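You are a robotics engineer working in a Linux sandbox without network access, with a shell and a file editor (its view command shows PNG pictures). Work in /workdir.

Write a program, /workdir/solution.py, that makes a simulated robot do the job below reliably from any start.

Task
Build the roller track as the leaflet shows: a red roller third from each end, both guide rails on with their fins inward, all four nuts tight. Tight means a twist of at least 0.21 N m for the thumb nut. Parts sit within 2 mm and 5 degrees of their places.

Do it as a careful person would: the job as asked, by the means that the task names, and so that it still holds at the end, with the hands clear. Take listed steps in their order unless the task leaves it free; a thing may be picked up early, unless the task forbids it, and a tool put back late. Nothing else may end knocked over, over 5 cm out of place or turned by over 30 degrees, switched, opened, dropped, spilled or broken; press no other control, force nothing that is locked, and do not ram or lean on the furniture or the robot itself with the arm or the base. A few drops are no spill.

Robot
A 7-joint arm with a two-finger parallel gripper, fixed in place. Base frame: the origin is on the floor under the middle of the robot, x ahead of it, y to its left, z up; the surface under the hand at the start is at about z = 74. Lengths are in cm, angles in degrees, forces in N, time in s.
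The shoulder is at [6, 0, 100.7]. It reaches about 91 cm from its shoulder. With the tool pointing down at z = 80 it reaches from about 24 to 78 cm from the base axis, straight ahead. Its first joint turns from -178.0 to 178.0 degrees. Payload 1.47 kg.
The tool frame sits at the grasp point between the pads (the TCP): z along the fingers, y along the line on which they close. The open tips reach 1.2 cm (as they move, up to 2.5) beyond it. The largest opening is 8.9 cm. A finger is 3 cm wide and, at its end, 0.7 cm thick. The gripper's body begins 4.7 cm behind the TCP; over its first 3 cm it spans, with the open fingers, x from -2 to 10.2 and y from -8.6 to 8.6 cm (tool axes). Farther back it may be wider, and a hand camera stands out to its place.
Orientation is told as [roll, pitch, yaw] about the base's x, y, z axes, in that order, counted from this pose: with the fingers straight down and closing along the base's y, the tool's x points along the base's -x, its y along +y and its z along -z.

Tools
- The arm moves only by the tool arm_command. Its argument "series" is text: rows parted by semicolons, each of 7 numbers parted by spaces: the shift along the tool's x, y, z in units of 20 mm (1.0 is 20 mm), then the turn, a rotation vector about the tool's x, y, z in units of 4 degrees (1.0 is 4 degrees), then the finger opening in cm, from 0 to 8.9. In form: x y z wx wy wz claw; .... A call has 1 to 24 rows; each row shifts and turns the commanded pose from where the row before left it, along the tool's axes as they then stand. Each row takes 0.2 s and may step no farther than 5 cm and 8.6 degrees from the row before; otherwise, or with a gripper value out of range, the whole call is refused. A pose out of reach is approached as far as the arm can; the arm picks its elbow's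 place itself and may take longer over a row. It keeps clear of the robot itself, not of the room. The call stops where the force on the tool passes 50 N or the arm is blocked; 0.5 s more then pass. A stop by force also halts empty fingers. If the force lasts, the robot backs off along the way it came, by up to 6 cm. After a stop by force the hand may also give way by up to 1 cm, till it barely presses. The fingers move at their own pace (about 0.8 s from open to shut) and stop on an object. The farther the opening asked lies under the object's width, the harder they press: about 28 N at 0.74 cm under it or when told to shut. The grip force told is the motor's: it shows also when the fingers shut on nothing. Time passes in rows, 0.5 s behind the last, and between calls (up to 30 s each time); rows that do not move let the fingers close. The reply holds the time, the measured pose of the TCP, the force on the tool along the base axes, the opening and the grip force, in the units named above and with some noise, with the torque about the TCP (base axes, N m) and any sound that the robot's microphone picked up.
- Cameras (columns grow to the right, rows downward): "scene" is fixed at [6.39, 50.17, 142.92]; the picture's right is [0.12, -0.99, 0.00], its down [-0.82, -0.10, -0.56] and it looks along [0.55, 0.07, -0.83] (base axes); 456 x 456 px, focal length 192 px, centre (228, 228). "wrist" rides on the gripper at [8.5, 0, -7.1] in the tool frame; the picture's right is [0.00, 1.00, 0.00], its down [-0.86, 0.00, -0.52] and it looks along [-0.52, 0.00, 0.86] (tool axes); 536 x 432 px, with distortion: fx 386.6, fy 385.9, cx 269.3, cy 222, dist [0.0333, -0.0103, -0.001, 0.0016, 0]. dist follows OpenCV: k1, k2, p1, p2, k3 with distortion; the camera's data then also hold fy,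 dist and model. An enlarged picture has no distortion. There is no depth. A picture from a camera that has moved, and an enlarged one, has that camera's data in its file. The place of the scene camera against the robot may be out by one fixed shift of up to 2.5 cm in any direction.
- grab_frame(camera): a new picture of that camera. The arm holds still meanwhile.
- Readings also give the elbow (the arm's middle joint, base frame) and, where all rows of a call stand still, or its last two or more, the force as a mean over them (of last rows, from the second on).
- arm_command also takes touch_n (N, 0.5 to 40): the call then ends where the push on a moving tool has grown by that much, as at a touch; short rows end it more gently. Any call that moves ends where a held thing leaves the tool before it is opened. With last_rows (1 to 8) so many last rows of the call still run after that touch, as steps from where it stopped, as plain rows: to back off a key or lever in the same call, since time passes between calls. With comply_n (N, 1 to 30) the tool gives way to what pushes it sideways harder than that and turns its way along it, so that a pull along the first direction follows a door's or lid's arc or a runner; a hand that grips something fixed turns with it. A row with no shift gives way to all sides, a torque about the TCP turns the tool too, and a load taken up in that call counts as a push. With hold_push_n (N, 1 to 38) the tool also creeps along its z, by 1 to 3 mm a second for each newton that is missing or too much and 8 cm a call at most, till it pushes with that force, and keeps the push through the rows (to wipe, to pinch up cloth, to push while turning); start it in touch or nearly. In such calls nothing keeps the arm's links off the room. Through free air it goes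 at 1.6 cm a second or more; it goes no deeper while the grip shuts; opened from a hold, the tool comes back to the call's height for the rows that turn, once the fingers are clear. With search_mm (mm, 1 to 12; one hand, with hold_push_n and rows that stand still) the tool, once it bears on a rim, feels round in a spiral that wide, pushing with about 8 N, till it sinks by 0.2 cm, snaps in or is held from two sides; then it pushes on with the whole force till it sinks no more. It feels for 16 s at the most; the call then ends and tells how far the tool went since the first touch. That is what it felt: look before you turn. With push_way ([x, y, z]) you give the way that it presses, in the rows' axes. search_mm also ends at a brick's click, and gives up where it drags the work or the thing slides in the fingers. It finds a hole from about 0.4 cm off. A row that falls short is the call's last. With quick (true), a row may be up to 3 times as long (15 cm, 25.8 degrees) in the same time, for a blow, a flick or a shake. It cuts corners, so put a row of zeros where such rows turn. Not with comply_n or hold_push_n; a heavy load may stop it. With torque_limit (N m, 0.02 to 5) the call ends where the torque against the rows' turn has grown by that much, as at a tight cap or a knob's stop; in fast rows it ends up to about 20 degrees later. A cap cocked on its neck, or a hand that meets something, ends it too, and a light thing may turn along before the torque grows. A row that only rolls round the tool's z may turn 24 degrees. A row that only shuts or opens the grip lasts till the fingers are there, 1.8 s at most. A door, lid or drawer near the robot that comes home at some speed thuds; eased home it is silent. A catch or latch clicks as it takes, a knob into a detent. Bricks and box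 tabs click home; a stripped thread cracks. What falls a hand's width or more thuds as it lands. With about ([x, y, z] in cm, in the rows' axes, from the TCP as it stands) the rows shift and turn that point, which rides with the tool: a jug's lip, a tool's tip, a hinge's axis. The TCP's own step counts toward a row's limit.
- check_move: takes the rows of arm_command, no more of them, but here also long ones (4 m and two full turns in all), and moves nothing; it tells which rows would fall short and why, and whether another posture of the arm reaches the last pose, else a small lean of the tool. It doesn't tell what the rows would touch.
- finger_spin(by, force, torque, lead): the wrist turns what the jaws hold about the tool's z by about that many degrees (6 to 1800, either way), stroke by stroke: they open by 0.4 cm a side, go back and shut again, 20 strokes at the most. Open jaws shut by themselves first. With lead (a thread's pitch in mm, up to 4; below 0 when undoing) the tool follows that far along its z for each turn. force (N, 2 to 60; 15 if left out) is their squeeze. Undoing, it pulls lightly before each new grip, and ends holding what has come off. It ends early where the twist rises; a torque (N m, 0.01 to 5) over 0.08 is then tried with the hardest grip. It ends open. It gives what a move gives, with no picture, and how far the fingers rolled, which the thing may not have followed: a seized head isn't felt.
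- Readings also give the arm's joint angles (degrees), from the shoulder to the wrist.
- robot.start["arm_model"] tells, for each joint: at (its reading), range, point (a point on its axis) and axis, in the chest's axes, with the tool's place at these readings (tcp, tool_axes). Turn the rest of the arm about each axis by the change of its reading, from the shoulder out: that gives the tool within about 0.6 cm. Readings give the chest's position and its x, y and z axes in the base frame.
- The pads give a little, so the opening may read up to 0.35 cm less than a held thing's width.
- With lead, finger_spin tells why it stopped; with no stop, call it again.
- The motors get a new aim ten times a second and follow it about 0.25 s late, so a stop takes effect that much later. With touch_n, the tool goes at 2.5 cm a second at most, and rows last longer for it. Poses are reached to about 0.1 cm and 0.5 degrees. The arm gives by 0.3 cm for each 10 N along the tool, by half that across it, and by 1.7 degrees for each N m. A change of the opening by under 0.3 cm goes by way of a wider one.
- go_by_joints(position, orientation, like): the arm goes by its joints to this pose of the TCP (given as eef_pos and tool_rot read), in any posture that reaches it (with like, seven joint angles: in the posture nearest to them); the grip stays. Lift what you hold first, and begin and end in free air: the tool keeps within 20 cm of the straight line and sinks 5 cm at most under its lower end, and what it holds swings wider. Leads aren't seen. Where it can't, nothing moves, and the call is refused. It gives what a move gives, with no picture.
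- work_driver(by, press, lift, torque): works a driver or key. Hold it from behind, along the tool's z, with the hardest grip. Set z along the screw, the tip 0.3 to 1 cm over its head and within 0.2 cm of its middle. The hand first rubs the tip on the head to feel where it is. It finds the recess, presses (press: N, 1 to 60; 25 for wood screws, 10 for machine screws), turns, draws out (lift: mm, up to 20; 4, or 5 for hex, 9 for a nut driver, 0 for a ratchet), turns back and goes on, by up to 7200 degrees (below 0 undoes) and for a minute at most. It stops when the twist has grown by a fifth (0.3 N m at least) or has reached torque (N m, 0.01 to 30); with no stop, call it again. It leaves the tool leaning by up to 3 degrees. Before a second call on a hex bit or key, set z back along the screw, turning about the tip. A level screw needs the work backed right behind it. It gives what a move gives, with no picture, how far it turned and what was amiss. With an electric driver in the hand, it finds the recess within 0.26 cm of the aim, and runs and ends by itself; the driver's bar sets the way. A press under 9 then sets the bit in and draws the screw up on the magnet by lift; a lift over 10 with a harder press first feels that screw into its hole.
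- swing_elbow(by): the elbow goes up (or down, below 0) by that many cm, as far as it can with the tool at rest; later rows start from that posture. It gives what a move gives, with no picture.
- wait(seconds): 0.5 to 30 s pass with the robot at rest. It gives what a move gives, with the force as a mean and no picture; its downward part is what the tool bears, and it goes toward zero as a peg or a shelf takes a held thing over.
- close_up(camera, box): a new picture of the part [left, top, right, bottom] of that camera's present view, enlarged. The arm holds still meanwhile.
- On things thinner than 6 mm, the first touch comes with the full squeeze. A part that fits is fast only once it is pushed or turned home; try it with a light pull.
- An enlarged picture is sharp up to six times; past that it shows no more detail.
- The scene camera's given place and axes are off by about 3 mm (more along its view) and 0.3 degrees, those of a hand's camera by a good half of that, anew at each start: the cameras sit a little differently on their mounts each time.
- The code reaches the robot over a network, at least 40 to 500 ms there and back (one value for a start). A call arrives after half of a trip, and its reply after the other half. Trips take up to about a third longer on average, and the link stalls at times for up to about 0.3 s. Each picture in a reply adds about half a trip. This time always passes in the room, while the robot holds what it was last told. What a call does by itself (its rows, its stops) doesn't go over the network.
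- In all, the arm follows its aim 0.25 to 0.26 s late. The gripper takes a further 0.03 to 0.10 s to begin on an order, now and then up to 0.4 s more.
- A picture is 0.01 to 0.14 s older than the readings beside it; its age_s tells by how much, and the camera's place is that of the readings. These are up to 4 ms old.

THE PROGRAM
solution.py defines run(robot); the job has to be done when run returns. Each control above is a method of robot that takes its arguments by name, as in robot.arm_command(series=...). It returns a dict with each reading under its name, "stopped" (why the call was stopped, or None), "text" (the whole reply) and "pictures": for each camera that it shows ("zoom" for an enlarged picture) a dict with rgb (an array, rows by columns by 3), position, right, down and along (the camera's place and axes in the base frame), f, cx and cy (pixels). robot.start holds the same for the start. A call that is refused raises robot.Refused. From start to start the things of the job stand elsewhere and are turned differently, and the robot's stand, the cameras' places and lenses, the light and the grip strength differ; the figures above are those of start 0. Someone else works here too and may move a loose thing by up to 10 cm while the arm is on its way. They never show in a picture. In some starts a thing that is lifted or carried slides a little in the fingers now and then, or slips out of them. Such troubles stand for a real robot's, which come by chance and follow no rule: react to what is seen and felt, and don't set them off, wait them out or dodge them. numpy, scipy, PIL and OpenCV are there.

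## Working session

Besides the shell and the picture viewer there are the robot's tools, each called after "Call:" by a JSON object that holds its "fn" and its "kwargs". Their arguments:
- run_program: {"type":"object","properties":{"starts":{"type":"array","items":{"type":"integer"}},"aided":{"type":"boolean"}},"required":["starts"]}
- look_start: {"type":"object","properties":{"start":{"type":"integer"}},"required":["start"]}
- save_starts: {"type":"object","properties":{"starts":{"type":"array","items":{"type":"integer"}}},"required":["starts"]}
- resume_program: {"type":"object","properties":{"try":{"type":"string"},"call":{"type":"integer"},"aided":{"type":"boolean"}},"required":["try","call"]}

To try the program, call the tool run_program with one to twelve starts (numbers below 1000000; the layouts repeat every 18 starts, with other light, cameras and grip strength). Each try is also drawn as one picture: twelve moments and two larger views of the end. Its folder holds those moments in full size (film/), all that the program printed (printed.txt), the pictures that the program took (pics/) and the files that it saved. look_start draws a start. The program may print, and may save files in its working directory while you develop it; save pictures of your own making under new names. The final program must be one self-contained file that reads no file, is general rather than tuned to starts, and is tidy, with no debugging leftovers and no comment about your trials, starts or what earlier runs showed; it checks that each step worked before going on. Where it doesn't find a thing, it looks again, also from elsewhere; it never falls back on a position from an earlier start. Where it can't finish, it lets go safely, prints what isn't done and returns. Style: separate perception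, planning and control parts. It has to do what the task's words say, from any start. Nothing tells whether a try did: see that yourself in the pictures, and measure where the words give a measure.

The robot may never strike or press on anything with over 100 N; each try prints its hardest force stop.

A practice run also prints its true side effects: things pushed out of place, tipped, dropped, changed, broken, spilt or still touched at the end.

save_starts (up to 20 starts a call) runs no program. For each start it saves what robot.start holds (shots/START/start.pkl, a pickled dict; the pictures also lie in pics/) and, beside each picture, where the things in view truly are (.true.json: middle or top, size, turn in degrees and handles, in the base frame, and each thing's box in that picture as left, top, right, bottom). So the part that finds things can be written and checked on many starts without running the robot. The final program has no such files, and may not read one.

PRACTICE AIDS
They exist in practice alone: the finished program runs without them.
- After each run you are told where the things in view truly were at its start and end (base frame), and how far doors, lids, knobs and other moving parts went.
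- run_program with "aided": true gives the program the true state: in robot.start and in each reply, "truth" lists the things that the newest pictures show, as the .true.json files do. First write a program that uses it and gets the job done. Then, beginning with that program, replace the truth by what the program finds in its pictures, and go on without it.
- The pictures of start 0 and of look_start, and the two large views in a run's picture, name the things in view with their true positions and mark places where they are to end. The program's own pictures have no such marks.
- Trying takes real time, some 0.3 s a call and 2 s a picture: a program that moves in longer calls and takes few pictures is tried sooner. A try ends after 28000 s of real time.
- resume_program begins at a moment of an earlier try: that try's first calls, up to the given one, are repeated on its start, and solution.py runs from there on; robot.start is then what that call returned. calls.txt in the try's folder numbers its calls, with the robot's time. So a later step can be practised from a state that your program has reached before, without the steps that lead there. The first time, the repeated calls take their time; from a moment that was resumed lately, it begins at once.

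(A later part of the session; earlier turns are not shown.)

```bash
cd /workdir/dev; cat src/p1_base.py src/p2_percep.py
```

```text
"""Builds the roller track: red rollers, black rollers, guide rails, thumb nuts.

Lengths are in cm, angles in degrees, forces in N.  A pose is a 4 x 4 matrix.
Every part has its own axes: x along its length, z up.
"""
from collections import namedtuple
from functools import lru_cache
from itertools import chain, permutations, product

import cv2
import numpy as np
from scipy import fft
from scipy.spatial.transform import Rotation

# =============================================================================
# Dimensions
# =============================================================================

BENCH_Z = 74.0                     # first guess; measured along with the frame

# Frame: origin on the bench under its middle.
FRAME_HALF_LENGTH = 15.8
FRAME_TOP = 3.6
FRAME_FLOOR = 0.4
COMB_INNER, COMB_OUTER = 5.8, 6.5
WALL_INNER, WALL_OUTER = 6.75, 8.0
SLOT_PITCH = 2.6
SLOT_X = (np.arange(10) - 4.5) * SLOT_PITCH
SLOT_HALF_MOUTH = 0.64
RED_SLOTS = (2, 7)
SEAT_Z = 2.8                       # axis of a roller that lies in its slots
STUD_X, STUD_Y, STUD_TOP = 14.5, 7.3, 5.0

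# Roller: origin in its middle.
ROLLER_RADIUS = 0.7
ROLLER_HALF_BODY = 5.65
ROLLER_HALF_LENGTH = 6.45
ROLLER_CHAMFER = 0.15
PIN_RADIUS = 0.3
REST_Z = 1.6                       # axis of a roller that lies in a rest

# Rail: origin on the underside, midway between the holes; the fin is at +y.
RAIL_HALF_LENGTH = 15.8
RAIL_BACK, RAIL_FRONT = -0.9, 1.5
RAIL_THICKNESS = 0.45
RAIL_HOLE_RADIUS = 0.36
FIN_Y, FIN_THICKNESS = 1.1, 0.7
FIN_FACES = (FIN_Y - FIN_THICKNESS / 2, FIN_Y + FIN_THICKNESS / 2)
FIN_TOP = 2.3
FIN_HALF_FOOT, FIN_HALF_TOP = 11.45, 9.9

# Thumb nut: a knurled head on a collar; origin in the middle of the collar's underside.
NUT_RADIUS = 1.4
NUT_HEIGHT = 1.4
NUT_HOLE_RADIUS = 0.34
COLLAR_RADIUS, COLLAR_HEIGHT = 0.8, 0.52
NUT_HEAD = np.array([0, 0, (COLLAR_HEIGHT + NUT_HEIGHT) / 2])
THREAD_PITCH_MM = 1.0
ON_STUD = 0.66                     # how high above its place a nut is with the stud's tip in its hole

# Leaflet: a leaning board; origin in the middle of its foot, y towards its back.
LEAFLET_HALF_WIDTH, LEAFLET_HEIGHT, LEAFLET_LEAN = 21.0, 30.0, 27.0

# Hand.
OPEN = 8.9
FINGER_HALF_WIDTH = 1.5
FINGER_THICKNESS = 0.7
TIP = 2.5                          # how far nearly shut fingers reach past the TCP
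HAND_DOWN = np.diag([-1.0, 1.0, -1.0])


# =============================================================================
# Geometry
# =============================================================================

def pose(position=(0, 0, 0), rotation=np.eye(3)):
    matrix = np.eye(4)
    matrix[:3, :3], matrix[:3, 3] = rotation, position
    return matrix


def turn(axis, degrees):
    return Rotation.from_euler(axis, degrees, degrees=True).as_matrix()


def flat_pose(x, y, z, yaw):
    return pose((x, y, z), turn("z", yaw))


def small_pose(vector):
    """The pose of a shift (three numbers) and a rotation vector (three more)."""
    return pose(vector[:3], Rotation.from_rotvec(vector[3:], degrees=True).as_matrix())


def shifted(matrix, shift):
    """The pose moved along the base's axes."""
    return pose(shift) @ matrix


def raised(matrix, height):
    return shifted(matrix, (0, 0, height))


def swung(matrix, degrees):
    """The pose turned round the upright through its origin."""
    return pose(matrix[:3, 3], turn("z", degrees) @ matrix[:3, :3])


def apply(matrix, points):
    return np.asarray(points, float) @ matrix[:3, :3].T + matrix[:3, 3]


def inverse(matrix):
    return pose(-matrix[:3, :3].T @ matrix[:3, 3], matrix[:3, :3].T)


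def rotation_vector(rotation):
    return Rotation.from_matrix(rotation).as_rotvec(degrees=True)


def between(a, b, share):
    """The pose that lies that share of the way from a to b."""
    spin = share * rotation_vector(a[:3, :3].T @ b[:3, :3])
    return shifted(a @ small_pose(np.r_[0, 0, 0, spin]), share * (b[:3, 3] - a[:3, 3]))


def heading(vector):
    return np.degrees(np.arctan2(vector[1], vector[0]))


def wrap(degrees, period=360.0):
    return (degrees + period / 2) % period - period / 2


def spacing(a, b):
    """The level distance between two poses."""
    return np.linalg.norm(a[:2, 3] - b[:2, 3])


def box(xs, ys, zs):
    return np.array([(x, y, z) for x in xs for y in ys for z in zs], float)


def ring(radius, count=48):
    angles = np.arange(count) * 2 * np.pi / count
    return radius * np.c_[np.cos(angles), np.sin(angles)]


def turned(profile, axis):
    """Points on a solid of revolution, given (place along the axis, radius) pairs."""
    return np.vstack([np.insert(ring(radius, 32), axis, place, axis=1) for place, radius in profile])


def tilt(matrix):
    """How far the pose's z axis is from upright."""
    return np.degrees(np.arccos(np.clip(matrix[2, 2], -1, 1)))


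class Block:
    """A placed box, grown all round by `rounding`."""

    def __init__(self, placement, xs, ys, zs, rounding=0.0):
        self.low, self.high = np.sort([xs, ys, zs], axis=1).T
        self.local, self.rounding = inverse(placement), rounding
        self.heights = apply(placement, box(xs, ys, zs))[:, 2]

    def distance(self, points):
        local = apply(self.local, points)
        beyond = np.maximum(self.low - local, local - self.high)
        return np.linalg.norm(np.maximum(beyond, 0), axis=-1) + np.minimum(beyond.max(axis=-1), 0) - self.rounding

    def top_near(self, points, margin):
        """The block's top for points that lie within the margin of it as seen from above, and 0 for the rest."""
        levels = np.linspace(self.heights.min(), self.heights.max(), 3)
        near = np.min([self.distance(points * (1, 1, 0) + (0, 0, z)) for z in levels], axis=0) < margin
        return near * (self.heights.max() + self.rounding)

    def hides(self, points, eye):
        local = apply(self.local, points)
        way = apply(self.local, eye) - local + 1e-9
        first, last = (self.low - local) / way, (self.high - local) / way
        return np.minimum(first, last).max(axis=-1).clip(0.005) < np.maximum(first, last).min(axis=-1).clip(None, 1)


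PADS = pose((0, 0, TIP - 0.6))      # where the fingers bear on what they hold, in the tool's axes


def tip_reach(gap):
    """How far the fingertips reach past the TCP at this opening."""
    return np.interp(gap, [0, 3.6, 5.0, 7.0, OPEN], [TIP, TIP - 0.03, 2.3, 1.85, 1.23])


def finger_solids(gap):
    """Convex pieces that enclose both fingers, in the tool's axes."""
    tip, solids = tip_reach(gap), []
    for side in (-1, 1):
        face = side * gap / 2
        solids += [box((-FINGER_HALF_WIDTH, FINGER_HALF_WIDTH), (face, face + side * FINGER_THICKNESS), (tip, tip - 3.9)),
                   box((-0.9, 0.9), (face + side * 0.3, face + side * 1.4), (tip - 1.3, tip - 4.5)),
                   box((-1.2, 1.2), (face + side * 0.3, face + side * 2.0), (tip - 3.4, tip - 5.5))]
    return solids


# =============================================================================
# Perception
# =============================================================================

def camera_pose(picture):
    left, _, right = np.linalg.svd(np.array([picture["right"], picture["down"], picture["along"]], float).T)
    return pose(picture["position"], left @ right)


class View:
    """A picture of the hand camera, with the camera's pose and the hand's state."""

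    def __init__(self, picture, camera, tool, gap):
        self.rgb = picture["rgb"].astype(np.float32)
        self.height, self.width = self.rgb.shape[:2]
        self.focal = np.array([picture["f"], picture.get("fy", picture["f"])], float)
        self.centre = np.array([picture["cx"], picture["cy"]], float)
        self.distortion = np.array(picture.get("dist", np.zeros(5)), float)
        self.camera, self.tool = camera, tool
        self.screens = []
        self.fingers = self.mask([apply(tool, solid) for solid in finger_solids(gap)], 4)
        self.light = np.percentile(self.rgb[self.fingers == 0, 1], 70)

    def mask(self, solids, margin):
        """The pixels that these convex solids cover, and a margin round them."""
        mask = np.zeros((self.height, self.width), np.uint8)
        for solid in solids:
            cv2.fillConvexPoly(mask, cv2.convexHull(np.int32(np.round(self.project(solid)))), 1)
        return cv2.dilate(mask, np.ones((2 * margin + 1, 2 * margin + 1), np.uint8))

    def project(self, points, camera=None):
        local = apply(inverse(self.camera if camera is None else camera), points)
        depth = np.maximum(local[..., 2], 0.5)
        x, y = local[..., 0] / depth, local[..., 1] / depth
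        k1, k2, p1, p2, k3 = self.distortion
        r2 = np.minimum(x * x + y * y, 2.0)
        gain = 1 + r2 * (k1 + r2 * (k2 + r2 * k3))
        bent = np.stack([x * gain + 2 * p1 * x * y + p2 * (r2 + 2 * x * x),
                         y * gain + 2 * p2 * x * y + p1 * (r2 + 2 * y * y)], axis=-1)
        return bent * self.focal + self.centre

    def sample(self, image, pixels):
        """The image's values at a two-dimensional array of pixel positions."""
        return cv2.remap(image, np.float32(pixels), None, cv2.INTER_LINEAR, borderValue=0)

    def sees(self, pixels):
        pixels = np.asarray(pixels)
        u, v = np.round(pixels[..., 0]).astype(int), np.round(pixels[..., 1]).astype(int)
        inside = (u >= 1) & (u < self.width - 1) & (v >= 1) & (v < self.height - 1)
        return inside & (self.fingers[np.where(inside, v, 0), np.where(inside, u, 0)] == 0)

    def shows(self, points):
        """Which points are in the picture, with neither a finger nor one of the screens in front."""
        shown = self.sees(self.project(points))
        for screen in self.screens:
            shown &= ~screen.hides(points, self.camera[:3, 3])
        return shown

    def values(self, image, points):
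        return self.sample(image, self.project(points)[None])[0]

    def eye(self, placement):
        """Where the camera is, in the axes of a placed model."""
        return apply(inverse(placement), self.camera[:3, 3])

    def brightness(self):
        return np.log(self.rgb.mean(axis=2) + 12)

    def darkness(self):
        return self.rgb[..., 1] / -self.light

    def redness(self):
        """High on red things, also where they lie in a shadow."""
        return (0.5 * self.rgb[..., 0] - 1.5 * self.rgb[..., 1]) / self.light

    def colour(self, points):
        """Whether what is shown at these points is "red", "black" or neither."""
        points = points[self.shows(points)]
        if not len(points):
            return None
        red, green, _ = self.values(self.rgb, points).T
        if np.median((red + 12) / (green + 12)) > 1.5:
            return "red"
        return "black" if np.percentile(green, 75) < 0.6 * self.light else None

    def yellowness(self):
        return (self.rgb[..., :2].min(axis=2) - self.rgb[..., 2]) / (self.rgb.max(axis=2) + 40)

    def whiteness(self):
        """High on what is paler than the bench, and level on all else."""
        palest = np.log(self.rgb.min(axis=2) + 12)
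        return np.maximum(palest, np.percentile(palest[self.fingers == 0], 40))


class Plan:
    """A level grid in the base frame, on which views are redrawn as seen from above."""

    def __init__(self, low, high, z, cell):
        self.low, self.z, self.cell = np.array(low, float), z, cell
        xs, ys = (np.arange(a, b, cell) for a, b in zip(low, high))
        self.points = np.stack([*np.meshgrid(xs, ys), np.full((len(ys), len(xs)), z)], axis=-1)

    @classmethod
    def under(cls, views, z, cell, limit=60.0):
        """The grid that covers what these views show at height z."""
        corners = []
        for view in views:
            pixels = np.array([(u, v) for u in (0, view.width) for v in (0, view.height)])
            rays = np.c_[(pixels - view.centre) / view.focal, np.ones(4)] @ view.camera[:3, :3].T
            run = (view.camera[2, 3] - z) / np.maximum(-rays[:, 2:], 0.05) * rays[:, :2]
            corners += list(view.camera[:2, 3] + np.clip(run, -limit, limit))
        return cls(np.min(corners, axis=0), np.max(corners, axis=0), z, cell)

    def redraw(self, view, image):
        """The image on the grid, and where the view shows the grid."""
        pixels = view.project(self.points)
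        return view.sample(image, pixels), view.sees(pixels)

    def place(self, column, row):
        return self.low + self.cell * np.array([column, row])


# ---- Fitting models to edges -------------------------------------------------

Edges = namedtuple("Edges", "points tangents inward")
Edges.__doc__ = "Points on a model's edges, the edges' directions, and directions towards their marked side."
Fit = namedtuple("Fit", "values found support")
Fit.__doc__ = "Fitted values, how many edge points were found, and their share of those in view."


def polygon_edges(polygons, step=0.25):
    """Edge points round level polygons whose corners run anticlockwise."""
    points, tangents = [], []
    for polygon in polygons:
        for a, b in zip(polygon, np.roll(polygon, -1, axis=0)):
            length = np.linalg.norm(b - a)
            count = max(1, round(length / step))
            shares = (np.arange(count) + 1) / (count + 1)
            points += list(a + shares[:, None] * (b - a))
            tangents += [(b - a) / length] * count
    tangents = np.array(tangents)
    return Edges(np.array(points), tangents, np.cross((0, 0, 1), tangents))


def rectangle(x0, x1, y0, y1, z):
    (x0, x1), (y0, y1) = sorted((x0, x1)), sorted((y0, y1))
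    return np.array([(x0, y0, z), (x1, y0, z), (x1, y1, z), (x0, y1, z)], float)


def find_edges(view, image, edges, placement, camera, reach, least):
    """Searches across the projected edges for steps at which the image rises towards the marked side.

    Returns the points found, their pixels, the edges' normals there, their weights, and how many were in view.
    """
    pixels, ahead, aside = (view.project(apply(placement, edges.points + 0.01 * way), camera)
                            for way in (0, edges.tangents, edges.inward))
    along = (ahead - pixels) / np.maximum(np.linalg.norm(ahead - pixels, axis=1, keepdims=True), 1e-9)
    normals = along[:, ::-1] * (-1, 1)
    normals *= np.sign(np.sum(normals * (aside - pixels), axis=1, keepdims=True))
    shown = view.shows(apply(placement, edges.points)) & view.sees(pixels + 3 * normals) & view.sees(pixels - 3 * normals)
    points, pixels, along, normals = edges.points[shown], pixels[shown], along[shown], normals[shown]
    if not len(points):
        return points, pixels, normals, np.zeros(0), 0
    offsets = np.arange(-reach - 3, reach + 3.01, 0.5)
    line = pixels[:, None] + offsets[None, :, None] * normals[:, None]
    profile = np.mean([view.sample(image, line + k * along[:, None]) for k in (-1, 0, 1)], axis=0)
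    taps = np.arange(-3, 3.01, 0.5)
    kernel = taps * np.exp(-taps ** 2 / 1.6)
    rise = cv2.filter2D(profile, -1, np.float32(2 * kernel / np.abs(kernel).sum())[None])
    peaks = (rise >= np.roll(rise, 1, axis=1)) & (rise > np.roll(rise, -1, axis=1))
    usable = peaks & (np.abs(offsets) <= reach) & view.sees(line - 2 * normals[:, None]) \
        & view.sees(line + 2 * normals[:, None])
    merit = np.where(usable, rise * np.exp(-(offsets / reach) ** 2), 0)
    rows, best = np.arange(len(points)), np.clip(merit.argmax(axis=1), 1, len(offsets) - 2)
    before, top, after = (rise[rows, best + k] for k in (-1, 0, 1))
    offset = offsets[best] + 0.25 * (before - after) / np.minimum(before - 2 * top + after, -1e-9)
    found = (merit.max(axis=1) > 0) & (top > least)
    weights = np.sqrt(np.minimum(top[found] / (4 * least), 1))
    return points[found], (pixels + offset[:, None] * normals)[found], normals[found], weights, len(points)


def fit_edges(views, images, model, locate, spread, reaches, least, slack=1.2):
    """Fits a model to the edges in several views.

    model(view, placement) gives the model's Edges, and locate(values, view) its placement and the camera's pose.
    The values start at zero and are expected within `spread`; `reaches` are the search widths in pixels, by round.
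    An edge must rise by `least`, and counts as found within `slack` pixels.
    """
    spread = np.array(spread, float)
    values = np.zeros(len(spread))
    for reach in np.maximum(reaches, slack + 0.3):
        matches = []
        for view, image in zip(views, images):
            placement, camera = locate(values, view)
            matches.append(find_edges(view, image, model(view, placement), placement, camera, reach, least))

        def misses(trial):
            result = []
            for view, (points, pixels, normals, weights, _) in zip(views, matches):
                placement, camera = locate(trial, view)
                result.append(weights * np.sum((view.project(apply(placement, points), camera) - pixels) * normals, 1))
            return np.concatenate(result)

        scale = max(slack / 2.4, reach / 5)
        for _ in range(6):
            miss = misses(values)
            slopes = np.array([(misses(values + 1e-3 * unit) - miss) / 1e-3 for unit in np.eye(len(values))]).T
            trust = 1 / (1 + (miss / scale) ** 2) / scale ** 2
            values = values - np.linalg.solve(slopes.T @ (trust[:, None] * slopes) + np.diag(spread ** -2.0),
                                              slopes.T @ (trust * miss) + values / spread ** 2)
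    found = np.sum(np.abs(misses(values)) < slack)
    return Fit(values, found, found / max(sum(match[4] for match in matches), 20))


# ---- The frame ---------------------------------------------------------------

def frame_tops():
    """The walls' and the teeth's top faces."""
    ends = np.r_[-FRAME_HALF_LENGTH, np.c_[SLOT_X - SLOT_HALF_MOUTH, SLOT_X + SLOT_HALF_MOUTH].ravel(),
                 FRAME_HALF_LENGTH].reshape(-1, 2)
    faces = []
    for side in (-1, 1):
        faces.append(rectangle(-FRAME_HALF_LENGTH, FRAME_HALF_LENGTH, side * WALL_INNER, side * WALL_OUTER, FRAME_TOP))
        faces += [rectangle(a, b, side * COMB_INNER, side * COMB_OUTER, FRAME_TOP) for a, b in ends]
    return faces


FRAME_EDGES = polygon_edges(frame_tops())


def frame_candidates(views, count=4):
    """Poses at which the frame's outline best matches the edges seen at the height of its top."""
    plan = Plan.under(views, BENCH_Z + FRAME_TOP, 0.2)
    total, seen = 0, 0
    for view in views:
        image, shown = plan.redraw(view, view.brightness())
        shown = cv2.erode(np.uint8(shown), np.ones((5, 5), np.uint8))
        slope = cv2.Sobel(image, -1, 1, 0) + 1j * cv2.Sobel(image, -1, 0, 1)
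        total, seen = total + shown * slope / (np.abs(slope) + 0.25), seen + shown
    field = fft.fft2(np.complex64(total / np.maximum(seen, 1)), [fft.next_fast_len(n + 90) for n in seen.shape])
    edges, matches = FRAME_EDGES, []
    weights = np.where(np.abs(edges.tangents[:, 1]) > 0.5, 3.0, 1.0)
    for yaw in np.arange(0, 180, 1.5):
        rotation = turn("z", yaw)
        cells = np.round(edges.points @ rotation.T / plan.cell).astype(int)
        inward = edges.inward @ rotation.T
        pattern = np.zeros(field.shape, np.complex64)
        np.add.at(pattern, (cells[:, 1], cells[:, 0]), weights * (inward[:, 0] + 1j * inward[:, 1]))
        score = fft.ifft2(field * np.conj(fft.fft2(pattern))).real
        row, column = np.unravel_index(score.argmax(), score.shape)
        matches.append((score[row, column], flat_pose(*plan.place(column, row), BENCH_Z, yaw)))
    return [match[1] for match in sorted(matches, key=lambda match: -match[0])[:count]]


def fit_frame(views, frame, reaches, mount_spread=1e-4):
    """Refines the frame's pose and, with views from several sides, the error of the camera's mount."""
    def locate(values, view):
        return frame @ flat_pose(*values[:4]), view.camera @ small_pose(values[4:])

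    fit = fit_edges(views, [view.brightness() for view in views], lambda view, placement: FRAME_EDGES, locate,
                    [1, 1, 0.3, 3] + [mount_spread] * 6, reaches, 0.03)
    return locate(fit.values, views[0])[0], small_pose(fit.values[4:]), fit


def find_frame(view):
    """The frame's pose, with its y axis away from the robot, if the view shows enough of it."""
    frame, _, fit = max((fit_frame([view], guess, (4, 2, 1.5)) for guess in frame_candidates([view])),
                        key=lambda result: result[2].support)
    if fit.support < 0.8 or view.shows(apply(frame, FRAME_EDGES.points)).mean() < 0.4:
        return None
    return frame if frame[:2, 1] @ frame[:2, 3] > 0 else frame @ flat_pose(0, 0, 0, 180)
```

```bash
cd /workdir/dev; sed -n 1,330p src/p2b_parts.py
```

```text
# ---- The loose things --------------------------------------------------------

def outline(solids, covers, view, placement):
    """The edges of the outline that placed convex solids show to a camera above them, but for what `covers` hide."""
    def flatten(points):
        rays = apply(placement, points) - view.camera[:3, 3]
        return np.float32(100 * rays[:, :2] / np.maximum(-rays[:, 2:], 0.5))

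    step = 0.007 * max(view.camera[2, 3] - placement[2, 3], 8)
    hulls = [solid[cv2.convexHull(flatten(solid), returnPoints=False).ravel()] for solid in solids + covers]
    pieces = []
    for hull in hulls[:len(solids)]:
        sides = np.roll(hull, -1, axis=0) - hull
        lengths = np.linalg.norm(sides, axis=1)
        ends = np.cumsum(lengths)
        runs = np.arange(step / 2, ends[-1], step)
        index = np.searchsorted(ends, runs)
        tangents = sides[index] / lengths[index, None]
        points = hull[index] + tangents * (runs - ends[index] + lengths[index])[:, None]
        bare = np.ones(len(points), bool)
        for other in (flatten(other) for other in hulls if other is not hull):
            bare &= [cv2.pointPolygonTest(other, tuple(map(float, spot)), True) < 0.02 for spot in flatten(points)]
        pieces.append((points[bare], tangents[bare], hull.mean(axis=0) - points[bare]))
    return Edges(*map(np.vstack, zip(*pieces)))


class Kind:
    """What a kind of thing looks like.

    `image` is high on it, by `contrast` at least.  The search looks for a rectangle of `half_size` round `centre`,
    with the thing's origin `rest_z` above the bench.  `solids` give its outline, and `ends` are the points that
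    tell how far it is from a place.  The fingers close on it across `width`, round `core`, along the axes marked in
    `pinched`, even if they stop `shortfall` too high; `play` is how far it may then be off along and about the
    tool's axes.  It is carried with `headroom` under it, and let go with `leeway` on each side.  `upsets` are the
    ways it may lie after a fall.
    """
    covers = upsets = []
    flanks = (-1, 1)
    turns = slides = (0,)
    rest_z = 0.0
    core = (0, 0, 0)
    colour = body = None

    def edges(self, view, placement):
        return outline(self.solids, self.covers, view, placement)

    def axes(self, placement):
        """The axes along and about which `spread` counts."""
        return placement

    def centred(self, point, rotation=np.eye(3)):
        """The pose that has the thing's centre at the point."""
        return pose(point - rotation @ self.centre, rotation)

    def underside(self, placement):
        return apply(placement, np.vstack(self.solids))[:, 2].min()

    def resting(self, spot, rotation):
        """The pose that has the thing's centre over the spot, and its underside level with it."""
        placement = self.centred(spot, rotation)
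        return raised(placement, spot[2] - self.underside(placement))

    def coloured(self, view, placement):
        return self.colour is None or view.colour(apply(placement, self.body)) == self.colour

    def genuine(self, view, placement):
        """Whether the details are right, where an outline has been found."""
        return True


class Roller(Kind):
    contrast = 0.14
    half_size, centre, rest_z, yaws = (ROLLER_HALF_BODY, ROLLER_RADIUS), (0, 0, 0), REST_Z, range(0, 180, 5)
    spread = (1, 1, 1.0, 0, 6, 5)
    ends = box((-ROLLER_HALF_BODY, ROLLER_HALF_BODY), (0,), (0,))
    width, pinched, play = 2 * ROLLER_RADIUS, (0, 1, 1), (0.5, 0.05, 0.3, 0, 4, 0.3)
    viewing_distance, shortfall, headroom, leeway = 26, 0.45, 1.3, 0.25
    covers = [turned([(end * ROLLER_HALF_BODY, PIN_RADIUS + 0.08), (end * ROLLER_HALF_LENGTH, PIN_RADIUS + 0.08)], 0)
              for end in (-1, 1)]
    body = box(np.linspace(-5, 5, 21), (-0.3, 0, 0.3), (0,))

    def __init__(self, colour):
        self.name, self.colour = f"{colour} roller", colour
        self.image = View.redness if colour == "red" else View.darkness
        radius = ROLLER_RADIUS - (0.022 if colour == "red" else 0.006)     # a glossy rim mirrors what lies round it
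        self.solids = [turned([(end * (ROLLER_HALF_BODY - inset), radius - ROLLER_CHAMFER + inset)
                               for end in (-1, 1) for inset in (0, ROLLER_CHAMFER)], 0)]

    def genuine(self, view, placement):
        """The body must end in paler pins."""
        image, steps = self.image(view), []
        for end in (-1, 1):
            body, pin = (apply(placement, box(end * np.array(xs), (-0.15, 0, 0.15), (z,)))
                         for xs, z in (((4.6, 5.0), 0.4), ((6.0, 6.15, 6.3), 0.25)))
            if view.shows(pin).all():
                steps.append(np.median(view.values(image, body)) - np.percentile(view.values(image, pin), 30))
        return bool(steps) and min(steps) > 0.06 and max(steps) > self.contrast

    def blocks(self, placement):
        return [Block(placement, (-5.75, 5.75), (0, 0), (0, 0), ROLLER_RADIUS)]


class Rail(Kind):
    name = "rail"
    image, contrast = staticmethod(View.yellowness), 0.16
    half_size, centre, yaws = (RAIL_HALF_LENGTH, 1.2), (0, 0.3, RAIL_THICKNESS), range(0, 180, 3)
    turns, slides = (0, 180), (0, -1.3, 1.3)
    upsets = [turn("z", yaw) @ turn("x", roll) for yaw in turns for roll in (131.7, -90)]
    spread = (1, 1, 1.5, 3, 3, 3)
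    ends = box((-STUD_X, STUD_X), (0, RAIL_FRONT), (0,))
    width, core, pinched, play = FIN_THICKNESS, (0, FIN_Y, 0), (0, 1, 0), (0.5, 0.05, 0.3, 0, 3, 0.1)
    viewing_distance, shortfall, headroom, leeway = 36, 0.5, 2.0, 0.4
    solids = [box((-RAIL_HALF_LENGTH, RAIL_HALF_LENGTH), (RAIL_BACK, RAIL_FRONT), (0, RAIL_THICKNESS)),
              np.vstack([box((-half, half), FIN_FACES, (z,))
                         for half, z in ((FIN_HALF_FOOT, RAIL_THICKNESS), (FIN_HALF_TOP, FIN_TOP))])]

    def edges(self, view, placement):
        pieces, outward = [super().edges(view, placement)], np.c_[ring(1, 24), np.zeros(24)]
        for x in (-STUD_X, STUD_X):
            rim, eye = (x, 0, 0) + RAIL_HOLE_RADIUS * outward, view.eye(placement) - (x, 0, 0)
            rim[:, 2] = np.where(eye[2] * (outward @ eye) > 0, RAIL_THICKNESS, 0)
            pieces.append((rim, np.cross((0, 0, 1), outward), outward))
        return Edges(*map(np.vstack, zip(*pieces)))

    def blocks(self, placement):
        return [Block(placement, (-RAIL_HALF_LENGTH, RAIL_HALF_LENGTH), (RAIL_BACK, RAIL_FRONT), (0, RAIL_THICKNESS)),
                Block(placement, (-FIN_HALF_FOOT, FIN_HALF_FOOT), FIN_FACES, (0, FIN_TOP))]


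class FallenRail(Rail):
    """A rail that is held by its plate, as its fin cannot be reached."""
    width, core, pinched = RAIL_THICKNESS, (0, 0, RAIL_THICKNESS / 2), (0, 0, 1)
    leeway = 0.8


class Nut(Kind):
    name = "nut"
    image, contrast = staticmethod(View.darkness), 0.14
    half_size, centre, yaws = (NUT_RADIUS, NUT_RADIUS), NUT_HEAD, (0,)
    spread = (1, 1, 1.0, 15, 15, 15)
    ends = box((0,), (0,), (0, NUT_HEIGHT))
    width, core, pinched, play = 2 * NUT_RADIUS, NUT_HEAD, (1, 1, 0), (0.5, 0.06, 0, 0, 0, 0)
    viewing_distance, shortfall, headroom, leeway = 24, 0.25, 0.9, 0.4
    solids = [turned([(COLLAR_HEIGHT, NUT_RADIUS - 0.05), (NUT_HEIGHT - 0.1, NUT_RADIUS - 0.03),
                      (NUT_HEIGHT, NUT_RADIUS - 0.1)], 2),
              turned([(0, COLLAR_RADIUS), (COLLAR_HEIGHT, COLLAR_RADIUS)], 2)]
    colour, body = "black", turned([(NUT_HEAD[2], 0.85)], 2)
    upsets = [turn("z", yaw) @ turn("y", 90) for yaw in range(0, 360, 45)]

    def axes(self, placement):
        return pose(apply(placement, NUT_HEAD))

    def face(self, view, placement):
        """The height of the face that looks at the camera, or None if the nut is seen from its side."""
        eye = view.eye(placement)
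        return None if abs(eye[2]) < 0.55 * np.linalg.norm(eye) else NUT_HEIGHT * (eye[2] > 0)

    def edges(self, view, placement):
        pieces, face = [super().edges(view, placement)], self.face(view, placement)
        if face is not None and np.linalg.norm(view.eye(placement)) < 20:
            outward = np.c_[ring(1, 24), np.zeros(24)]
            pieces.append(((0, 0, face) + NUT_HOLE_RADIUS * outward, np.cross((0, 0, 1), outward), -outward))
        return Edges(*map(np.vstack, zip(*pieces)))

    def hole(self, view, placement):
        """How much darker the picture is where the hole should be than round it."""
        face = self.face(view, placement)
        if face is None:
            return 0.0
        rim, middle = (view.values(view.brightness(), apply(placement, turned([(face, r) for r in radii], 2)))
                       for radii in ((0.5, 0.6), (0.1, 0.2, 0.27)))
        return rim.mean() - middle.mean()

    def genuine(self, view, placement):
        """The nut must be in full view, and a face that is near enough to tell must have a hole in it."""
        face = self.face(view, placement)
        if not view.shows(apply(placement, self.body)).all():
            return False
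        if face is None or np.linalg.norm(view.eye(placement)) > 32:
            return True
        rim, middle = (view.values(view.brightness(), apply(placement, turned([(face, r) for r in radii], 2)))
                       for radii in ((0.65,), (0.1, 0.25, 0.4)))
        return np.abs(middle - np.median(rim)).max() > 0.12

    def blocks(self, placement):
        return [Block(placement, (-0.6, 0.6), (-0.6, 0.6), (0.65, 0.65), 0.75)]


class Leaflet(Kind):
    name = "leaflet"
    image, contrast = staticmethod(View.whiteness), 0.06
    half_size, centre, yaws = (LEAFLET_HALF_WIDTH, 0.7), (0, 0.7, 0), range(0, 360, 3)
    flanks = (-1,)
    spread = (3, 1, 0, 2, 0, 3)
    leaning = pose(rotation=turn("x", -LEAFLET_LEAN))
    solids = [apply(leaning, box((-LEAFLET_HALF_WIDTH, LEAFLET_HALF_WIDTH), (0, 0.1), (0, LEAFLET_HEIGHT)))]

    def edges(self, view, placement):
        face = rectangle(-LEAFLET_HALF_WIDTH, LEAFLET_HALF_WIDTH, 0.2, LEAFLET_HEIGHT, 0)
        return Edges(*(vectors @ turn("x", 90 - LEAFLET_LEAN).T for vectors in polygon_edges([face])))

    def blocks(self, placement):
        width = (-LEAFLET_HALF_WIDTH, LEAFLET_HALF_WIDTH)
        return [Block(placement @ self.leaning, width, (0, 1), (0, LEAFLET_HEIGHT)),
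                Block(placement, width, (6, 20), (0, 11))]


RED_ROLLER, BLACK_ROLLER = Roller("red"), Roller("black")
RAIL, FALLEN_RAIL, NUT, LEAFLET = Rail(), FallenRail(), Nut(), Leaflet()
ROLLERS = (RED_ROLLER, BLACK_ROLLER)

Part = namedtuple("Part", "kind pose sureness")
Part.__doc__ = "A part where it was last seen, with the share of its outline that showed sharply."
Place = namedtuple("Place", "kind pose name")
Place.__doc__ = "Where a part is to go."


LEVEL = (1, 1, 0, 0, 0, 1)         # the freedom of a thing that stays level


def search(kind, view, bench):
    """Rough poses at which a patch of the kind's size stands out from what lies beside it."""
    plan = Plan.under([view], bench + kind.rest_z + kind.centre[2], 0.2)
    image, shown = plan.redraw(view, kind.image(view))
    image[~shown] = np.median(image[shown])
    length, width = kind.half_size
    ticks = np.arange(-int(length / plan.cell) - 8, int(length / plan.cell) + 9) * plan.cell
    grid, scores = np.stack(np.meshgrid(ticks, ticks), axis=-1), []
    for yaw in kind.yaws:
        along, across = np.moveaxis(grid @ turn("z", yaw)[:2, :2], -1, 0)
        beyond = np.maximum(np.abs(along) - length, np.abs(across) - width)
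        inner, flanks = beyond < -0.15, [(beyond > 0.1) & (beyond < 0.8) & (side * across > 0) for side in kind.flanks]
        scores.append(np.min([cv2.filter2D(image, -1, np.float32(inner / inner.sum() - flank / flank.sum()))
                              for flank in flanks], axis=0))
    best, choice, poses = np.max(scores, axis=0) * shown, np.argmax(scores, axis=0), []
    while best.max() > kind.contrast and len(poses) < 24:
        row, column = np.unravel_index(best.argmax(), best.shape)
        found = flat_pose(*plan.place(column, row), plan.z, kind.yaws[choice[row, column]])
        local = np.abs(apply(inverse(found), plan.points))
        best[(local[..., 0] < 1.6 * length) & (local[..., 1] < 2 * width + 0.2)] = 0
        poses.append(found)
    return poses


def fit_part(kind, views, guesses, spread=None, reaches=(12, 6, 3, 1.5), axes=None):
    """Refines the best of several guesses at a pose, which may be off by `spread` along and about `axes` or its own."""
    images = [kind.image(view) for view in views]
    spread = np.maximum(kind.spread if spread is None else spread, 1e-4)
    slack = 1.0 + 0.04 * views[-1].focal[0] / np.linalg.norm(views[-1].eye(guesses[0])[1:])

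    def refine(guess):
        pivot = kind.axes(guess) if axes is None else axes
        local = inverse(pivot) @ guess
        fit = fit_edges(views, images, kind.edges, lambda values, view: (pivot @ small_pose(values) @ local, view.camera),
                        spread, reaches, kind.contrast / 4, slack)
        return pivot @ small_pose(fit.values) @ local, fit

    return max(map(refine, guesses), key=lambda result: result[1].support * np.sqrt(result[1].found))


def refit(part, views, bench, guesses=()):
    """The part's pose by several views, and whether it lies plainly: level and upright, on the bench or in its rest.

    With more than two views, all the ways that it may lie are tried.
    """
    kind, guesses = part.kind, [part.pose, *guesses]
    if kind is NUT:
        return refit_nut(part, views, bench)
    if kind is RAIL and len(views) > 2:
        middle, along = apply(guesses[-1], kind.centre), turn("z", heading(guesses[-1][:3, 0]))
        guesses += [kind.centred(middle, along @ way) for way in [turn("z", yaw) for yaw in kind.turns] + kind.upsets]
    placement = fit_part(kind, views, guesses)[0]
    level = kind.centred(np.r_[apply(placement, kind.centre)[:2], bench + kind.rest_z + kind.centre[2]],
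                         turn("z", heading(placement[:3, 0])))
    REC.note('refit', placement[:3, 3], 'tilt', tilt(placement), 'dev', deviation(kind, level, placement))  #DEV
    if deviation(kind, level, placement) > 0.35:
        return placement, False
    return fit_part(kind, views, [level], np.multiply(kind.spread, LEVEL), (6, 3, 1.5))[0], True


def refit_nut(part, views, bench):
    """Tells which way up a nut lies by its outline, its hole and its height; a slant takes more than two views."""
    middle, flat = apply(part.pose, NUT_HEAD), [np.eye(3), turn("y", 180)]
    results = [fit_part(NUT, views, [NUT.centred(middle, rotation)], (1, 1, 1, 0, 0, 0)) for rotation in flat]
    if len(views) > 2:
        results += [fit_part(NUT, views, [NUT.centred(middle, rotation)]) for rotation in flat + NUT.upsets]

    def merit(result):
        placement, fit = result
        height = NUT.underside(placement) - bench
        return (fit.support + 0.15 * np.mean([NUT.hole(view, placement) for view in views[-3:]])
                + 0.04 * (abs(height) < 0.22) + 0.03 * (tilt(placement) % 180 < 0.1) - 0.3 * max(0, -0.15 - height))

    placement, fit = max(results, key=merit)
    REC.note('refit', placement[:3, 3], 'nut', [(round(tilt(p)), round(NUT.underside(p) - bench, 2), round(f.support, 2), round(merit((p, f)), 2)) for p, f in sorted(results, key=merit)[::-1][:4]])  #DEV
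    steady = 90 * round(tilt(placement) / 90)
    if abs(tilt(placement) - steady) > 12:
        return placement, False
    middle, rotation = apply(placement, NUT_HEAD), turn("z", heading(placement[:3, 2]) * (steady == 90)) @ turn("y", steady)
    on_bench = abs(NUT.underside(NUT.centred(middle, rotation)) - bench) < 0.25
    level = NUT.resting(np.r_[middle[:2], bench], rotation) if on_bench else NUT.centred(middle, rotation)
    placement = fit_part(NUT, views, [level], (1, 1, not on_bench, 0, 0, 8 * (steady == 90)), (6, 3, 1.5))[0]
    return placement, on_bench and steady == 0 and fit.support > 0.8


def still_there(part, view):
    return fit_part(part.kind, [view], [part.pose], np.multiply(part.kind.spread, 0.05), (3, 1.5))[1].support > 0.6


def squared_up(kind, held):
    """A part's pose in the tool's axes once the fingers have closed on it, given the one before."""
    way = held[1, :3] * kind.pinched
    way /= np.linalg.norm(way)
    pivot = apply(inverse(held), PADS[:3, 3])
    pivot -= way * (way @ (pivot - kind.core))
    rotation = Rotation.from_rotvec(np.cross(held[:3, :3] @ way, (0, 1, 0))).as_matrix() @ held[:3, :3]
    return pose(PADS[:3, 3] - rotation @ pivot, rotation)


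def fit_held(kind, view, held):
    """Where the view shows a part in the tool's axes, given where it was; None if it is not there."""
    pads, reaches = view.tool @ PADS, (20, 10, 5, 2, 1.5)

    def guesses(pitches):
        return [pads @ pose((x, 0, 0), turn("y", pitch)) @ inverse(PADS) @ held
                for x, pitch in product((0, -0.7, 0.7), pitches)]

    placement, fit = fit_part(kind, [view], guesses([0]), np.multiply(kind.play, LEVEL), reaches, pads)
```

```bash
cd /workdir/dev; sed -n 331,600p src/p2b_parts.py
```

```text
    REC.note('held', kind.name, (inverse(view.tool) @ placement)[:3, 3], 'was', held[:3, 3], 'sup', fit.support)  #DEV
    if kind is not NUT:
        slid, better = fit_part(kind, [view], guesses([0, -8, 8]), kind.play, reaches, pads)
        REC.note('   free', (inverse(view.tool) @ slid)[:3, 3], 'rot', rotation_vector((inverse(view.tool) @ slid)[:3, :3] @ held[:3, :3].T), 'sup', better.support, 'dev', deviation(kind, slid, placement))  #DEV
        if deviation(kind, slid, placement) > 0.45 or fit.support < better.support - 0.2:
            placement, fit = slid, better
    return squared_up(kind, inverse(view.tool) @ placement) if fit.support > 0.55 else None


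def seen_in_place(place, views):
    """Whether the views show the right part at the place; they tell its height less well than the rest."""
    kind = place.kind
    placement, fit = fit_part(kind, views, [place.pose], np.multiply(kind.spread, 0.2), (6, 3, 1.5))
    off = np.abs(apply(placement, kind.ends) - apply(place.pose, kind.ends)).max(axis=0)
    REC.note('check', place.name, len(views), 'sup', fit.support, 'off', off, kind.coloured(views[-1], placement))  #DEV
    return fit.support > 0.5 and np.all(off < (0.35, 0.35, 0.75)) and kind.coloured(views[-1], placement)


def share_shown(kind, view, placement):
    return view.shows(apply(placement, kind.edges(view, placement).points)).mean()


def sharpness(kind, view, placement):
    """The share of the outline in view that stands out strongly, as a shadow's does not."""
    points, *_, shown = find_edges(view, kind.image(view), kind.edges(view, placement), placement, view.camera, 2.5,
                                   0.7 * kind.contrast)
    return len(points) / max(shown, 1)


def deviation(kind, a, b):
    """How far apart two poses put a part, at the most; a roller may be either way round."""
    ends, others = apply(a, kind.ends), apply(b, kind.ends)
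    ways = (others, others[::-1]) if kind in ROLLERS else (others,)
    return min(np.linalg.norm(ends - way, axis=1).max() for way in ways)


def find_leaflet(views, frame):
    """The pose of the leaflet that stands behind the frame, if the first view shows its foot."""
    guesses = [rough @ pose(-np.array(LEAFLET.centre)) for rough in search(LEAFLET, views[0], frame[2, 3])
               if apply(inverse(frame), rough[:3, 3])[1] > WALL_OUTER + 4 and rough[:3, 1] @ frame[:3, 1] > 0.5]
    if not guesses:
        return None
    placement, fit = fit_part(LEAFLET, views, [guesses[0] @ pose((x, 0, 0)) for x in (-4, -2, 0, 2, 4)])
    return placement if fit.support > 0.4 else None


def free_bench(view, part, bench):
    """A function that tells how far points on the bench are from the nearest thing but this part and its shadow."""
    plan = Plan.under([view], bench, 0.15, limit=40)
    image, shown = plan.redraw(view, np.log(cv2.GaussianBlur(view.rgb, (0, 0), 1.0) + 12))
    own = plan.redraw(view, view.mask([apply(part.pose, solid) for solid in part.kind.solids], 3))[0]
    own = cv2.dilate(own, cv2.getStructuringElement(cv2.MORPH_ELLIPSE, (11, 11) if part.kind is NUT else (7, 7))) > 0
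    slope = np.hypot(cv2.Sobel(image, -1, 1, 0), cv2.Sobel(image, -1, 0, 1)).max(axis=2) / (8 * plan.cell)
    room = cv2.distanceTransform(np.uint8(shown & (slope < 0.45) | own), cv2.DIST_L2, 5) * plan.cell

    def distance(points):
        return cv2.remap(room, np.float32((points[None, :, :2] - plan.low) / plan.cell), None, cv2.INTER_LINEAR)[0]

    return distance


# ---- Rollers that have fallen onto the frame ---------------------------------

def resting_rollers(frame, seats, yaws):
    """The middles and directions with which a roller can lie on the frame, and on rollers seated at these x."""
    grid = box(np.arange(-65, 66) * SLOT_PITCH / 10, np.arange(-20, 21) * 0.4, np.radians(yaws))
    ways = np.c_[np.cos(grid[:, 2]), np.sin(grid[:, 2])]
    runs = np.array([0.8, 2, 3, 4, 4.8, 5.6, 6.0, 6.4], np.float32)
    radii = np.where(runs > ROLLER_HALF_BODY, PIN_RADIUS, ROLLER_RADIUS)
    in_slot = np.where(runs > ROLLER_HALF_BODY, SEAT_Z, FRAME_TOP + PIN_RADIUS)

    def axis_heights(end):
        x, y = grid[:, :1] + end * runs * ways[:, :1], np.abs(grid[:, 1:2] + end * runs * ways[:, 1:])
        slotted = (np.abs(wrap(x - SLOT_X[0], SLOT_PITCH)) < SLOT_HALF_MOUTH) & (np.abs(x) < SLOT_X[-1] + 1)
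        heights = np.select([(np.abs(x) > FRAME_HALF_LENGTH) | (y > WALL_OUTER), y < COMB_INNER, slotted & (y < WALL_INNER)],
                            [radii, FRAME_FLOOR + radii, in_slot], FRAME_TOP + radii)
        for seat in seats:
            rise = ((radii + ROLLER_RADIUS) ** 2 - (x - seat) ** 2) * (y < ROLLER_HALF_BODY)
            heights = np.maximum(heights, (rise > 0) * (SEAT_Z + np.sqrt(rise.clip(0))))
        return np.float32(heights)

    back, front = axis_heights(-1)[:, :, None], axis_heights(1)[:, None, :]
    slopes = (front - back) / (runs[:, None] + runs)
    levels = (back + slopes * runs[:, None]).reshape(len(grid), -1)
    directions = np.c_[ways, slopes.reshape(len(grid), -1)[np.arange(len(grid)), levels.argmax(axis=1)]]
    directions /= np.linalg.norm(directions, axis=1, keepdims=True)
    return apply(frame, np.c_[grid[:, :2], levels.max(axis=1)]), directions @ frame[:3, :3].T


def roller_pose(middle, direction):
    return pose(middle, turn("z", heading(direction)) @ turn("y", -np.degrees(np.arcsin(direction[2]))))


def along_rollers(view, image, middles, directions, spots):
    """The image at spots that are given by their distances along and across each roller; 0 where it is not seen."""
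    across = np.cross(directions, view.camera[:3, 3] - middles)
    across /= np.linalg.norm(across, axis=1, keepdims=True)
    values = []
    for run, offset in spots:
        pixels = np.round(view.project(middles + run * directions + offset * across)).astype(int)
        values.append(np.where(view.sees(pixels), image[pixels[:, 1] % view.height, pixels[:, 0] % view.width], np.nan))
    return np.array(values)


def outlined_roller(kind, views, frame, seats):
    """The pose of a roller on the frame whose outline all the views show, other than the seated ones."""
    middles, directions = resting_rollers(frame, seats, range(0, 180, 3))
    sides, ends = list(product(np.linspace(-5.2, 5.2, 6), (-1, 1))), list(product((-1, 1), (-0.3, 0.3)))
    inner = [(run, 0.53 * side) for run, side in sides] + [(5.2 * end, offset) for end, offset in ends]
    outer = [(run, 0.9 * side) for run, side in sides] + [(6.2 * end, offset) for end, offset in ends]
    scores = 0
    for view in views:
        image = cv2.GaussianBlur(kind.image(view), (0, 0), 0.8)
        steps = np.subtract(*(along_rollers(view, image, middles, directions, spots) for spots in (inner, outer)))
        scores += np.nansum(np.tanh(2 * steps / kind.contrast), axis=0)
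    for _ in range(4):
        best = scores.argmax()
        guess = roller_pose(middles[best], directions[best])
        placement, fit = fit_part(kind, views, [guess], np.multiply(kind.spread, 0.4), (4, 2.5, 1.5))
        REC.note('outlined', apply(inverse(frame), placement[:3, 3]), heading(placement[:3, 0]) - heading(frame[:3, 0]), tilt(placement), 'score', scores[best] / 16 / len(views), 'sup', fit.support, 'dev', deviation(kind, guess, placement), [kind.coloured(view, placement) for view in views])  #DEV
        if fit.support > 0.84 and deviation(kind, guess, placement) < 1 and kind.coloured(views[0], placement) \
                and all(deviation(kind, frame @ flat_pose(seat, 0, SEAT_Z, 90), placement) > 1.2 for seat in seats):
            return placement
        scores[np.linalg.norm(np.cross(middles - middles[best], directions[best]), axis=1) < 0.9] = 0
    return None


def covering_roller(views, frame, seats):
    """The pose of a black roller that lies on the seated ones, where it only shows by the pale teeth that it hides."""
    middles, directions = resting_rollers(frame, seats, [90])
    spots = list(product(np.linspace(-5.6, 5.6, 57), (-0.5, -0.25, 0, 0.25, 0.5)))
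    scores = 0
    for view in views:
        tops = cv2.erode(view.mask([apply(frame, top) for top in frame_tops()], 0), np.ones((3, 3), np.uint8))
        green = view.rgb[..., 1]
        black = view.rgb.max(axis=2) < 0.5 * np.median(green[(tops > 0) & (view.fingers == 0)])
        scores += np.nansum(along_rollers(view, np.where(black, 1.0 * tops, -0.5), middles, directions, spots), axis=0)
    best = scores.argmax()
    REC.note('covering', apply(inverse(frame), middles[best]), directions[best, 2], scores[best])  #DEV
    return roller_pose(middles[best], directions[best]) if scores[best] > 5 else None


def fallen_roller(kind, views, scene):
    """A roller that lies on the frame outside the filled places, if the views show one."""
    seats = [apply(inverse(scene.frame), place.pose[:3, 3])[0] for place in scene.filled if place.kind in ROLLERS]
    placement = outlined_roller(kind, views, scene.frame, seats)
    if placement is None and kind is BLACK_ROLLER:
        placement = covering_roller(views, scene.frame, seats)
    return None if placement is None else Part(kind, placement, 1.0)


# ---- What is known of the bench ----------------------------------------------

class Scene:
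    """The frame, the leaflet, the loose parts where they were last seen, and the places that are filled."""

    def __init__(self, frame):
        self.frame, self.bench = frame, frame[2, 3]
        self.leaflet = None
        self.parts, self.filled = [], []

    def walls(self, top=FRAME_TOP):
        return [Block(self.frame, (-FRAME_HALF_LENGTH, FRAME_HALF_LENGTH), (side * COMB_INNER, side * WALL_OUTER), (0, top))
                for side in (-1, 1)]

    def board(self):
        return [] if self.leaflet is None else LEAFLET.blocks(self.leaflet)

    def screens(self):
        return self.walls(FRAME_TOP - 0.2) + self.board()

    def obstacles(self, but=None):
        return self.board() + self.work(but)

    def work(self, but=None):
        blocks = self.walls()
        blocks += [Block(self.frame, (x, x), (y, y), (0, STUD_TOP - 0.3), 0.3)
                   for x in (-STUD_X, STUD_X) for y in (-STUD_Y, STUD_Y)]
        blocks.append(Block(self.frame, (-FRAME_HALF_LENGTH, FRAME_HALF_LENGTH), (-COMB_INNER, COMB_INNER), (0, FRAME_FLOOR)))
        for thing in self.parts + self.filled:
            if thing is not but:
                blocks += thing.kind.blocks(thing.pose)
        return blocks

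    def over_frame(self, point):
        x, y, _ = np.abs(apply(inverse(self.frame), point))
        return x < FRAME_HALF_LENGTH and y < WALL_OUTER

    def loose(self, kind):
        return [part for part in self.parts if part.kind is kind]

    def forget(self, part):
        self.parts = [other for other in self.parts if other is not part]

    def replace(self, part, placement):
        self.forget(part)
        self.parts.append(part._replace(pose=placement))
        return self.parts[-1]

    def has(self, place):
        return any(other is place for other in self.filled)

    def vacate(self, place):
        self.filled = [other for other in self.filled if other is not place]

    def update(self, view, kinds):
        """Takes in what the view shows of these kinds, and drops what it ought to show but does not."""
        self.parts = [part for part in self.parts if part.kind in kinds]
        for kind in kinds:
            for old in self.loose(kind):
                if share_shown(kind, view, old.pose) > 0.9:
                    self.forget(old)
            for new in self._sightings(kind, view):
                twins = [old for old in self.loose(kind) if self._coincide(old, new)]
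                if all(old.sureness <= new.sureness + 0.1 for old in twins) \
                        and not any(self._in_line(place, new, view) for place in self.filled if place.kind is kind):
                    for old in twins:
                        self.forget(old)
                    self.parts.append(new)

    @staticmethod
    def _coincide(a, b, shifts=((0, 0, 0),), margin=0.4):
        """Whether two parts lie the same way, with the middle of b, shifted by one of the shifts, in a."""
        middles = apply(b.pose, b.kind.centre) + shifts
        return abs(a.pose[:3, 0] @ b.pose[:3, 0]) > 0.97 * (a.kind is not NUT) \
            and min(block.distance(middles).min() for block in a.kind.blocks(a.pose)) < margin

    def _in_line(self, place, part, view):
        """Whether what was taken for a loose part is the one at the place, at a height that was misjudged."""
        ray = apply(part.pose, part.kind.centre) - view.camera[:3, 3]
        return self._coincide(place, part, np.outer(np.linspace(-4, 4, 81), ray / np.linalg.norm(ray)), 0.0)

    def _guesses(self, kind, view, rough, rotations):
        """Poses in line with a rough one, on the bench or in a rest, and on the frame where that is in line too."""
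        eye, guesses = view.camera[:3, 3], []
        for rotation, floor in product(rotations, (self.bench, self.bench + FRAME_TOP)):
            rotation = rough[:3, :3] @ rotation
            height = apply(kind.resting(np.r_[0, 0, floor], rotation), kind.centre)[2]
            height = max(height, self.bench + kind.rest_z)
            middle = eye + (rough[:3, 3] - eye) * (height - eye[2]) / (rough[2, 3] - eye[2])
            if floor == self.bench or self.over_frame(middle):
                guesses += [kind.centred(middle, rotation) @ pose((slide, 0, 0)) for slide in kind.slides]
        return [guess for guess in guesses if share_shown(kind, view, guess) > 0.3]

    def _sightings(self, kind, view):
        """The parts of a kind that the view shows: most lie level, but one that has fallen may lie anyhow."""
        for rough in search(kind, view, self.bench):
            guesses = self._guesses(kind, view, rough, [turn("z", yaw) for yaw in kind.turns])
            if not guesses:
                continue
            placement, fit = fit_part(kind, [view], guesses, np.multiply(kind.spread, LEVEL))
            if kind in ROLLERS and not kind.coloured(view, placement):
                continue
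            if not (fit.support > 0.85 and kind.genuine(view, placement)):
                spread = np.multiply(kind.spread, (1, 1, 0.1 if kind is NUT else 1, 1, 1, 1))
                other, better = fit_part(kind, [view], guesses + self._guesses(kind, view, rough, kind.upsets), spread)
                needed = max(0.8, fit.support + 0.1) if kind is NUT else fit.support - 0.02
                if better.support > needed and abs(other[2, 3] - self.bench - 3) < 4:
                    placement, fit = other, better
            shown, sharp = share_shown(kind, view, placement), sharpness(kind, view, placement)
            if fit.support > 0.7 and sharp > 0.6 and shown > (0.9 if kind is NUT and tilt(placement) > 20 else 0.4) \
                    and kind.coloured(view, placement) and kind.genuine(view, placement):
                yield Part(kind, placement, shown * sharp)
```

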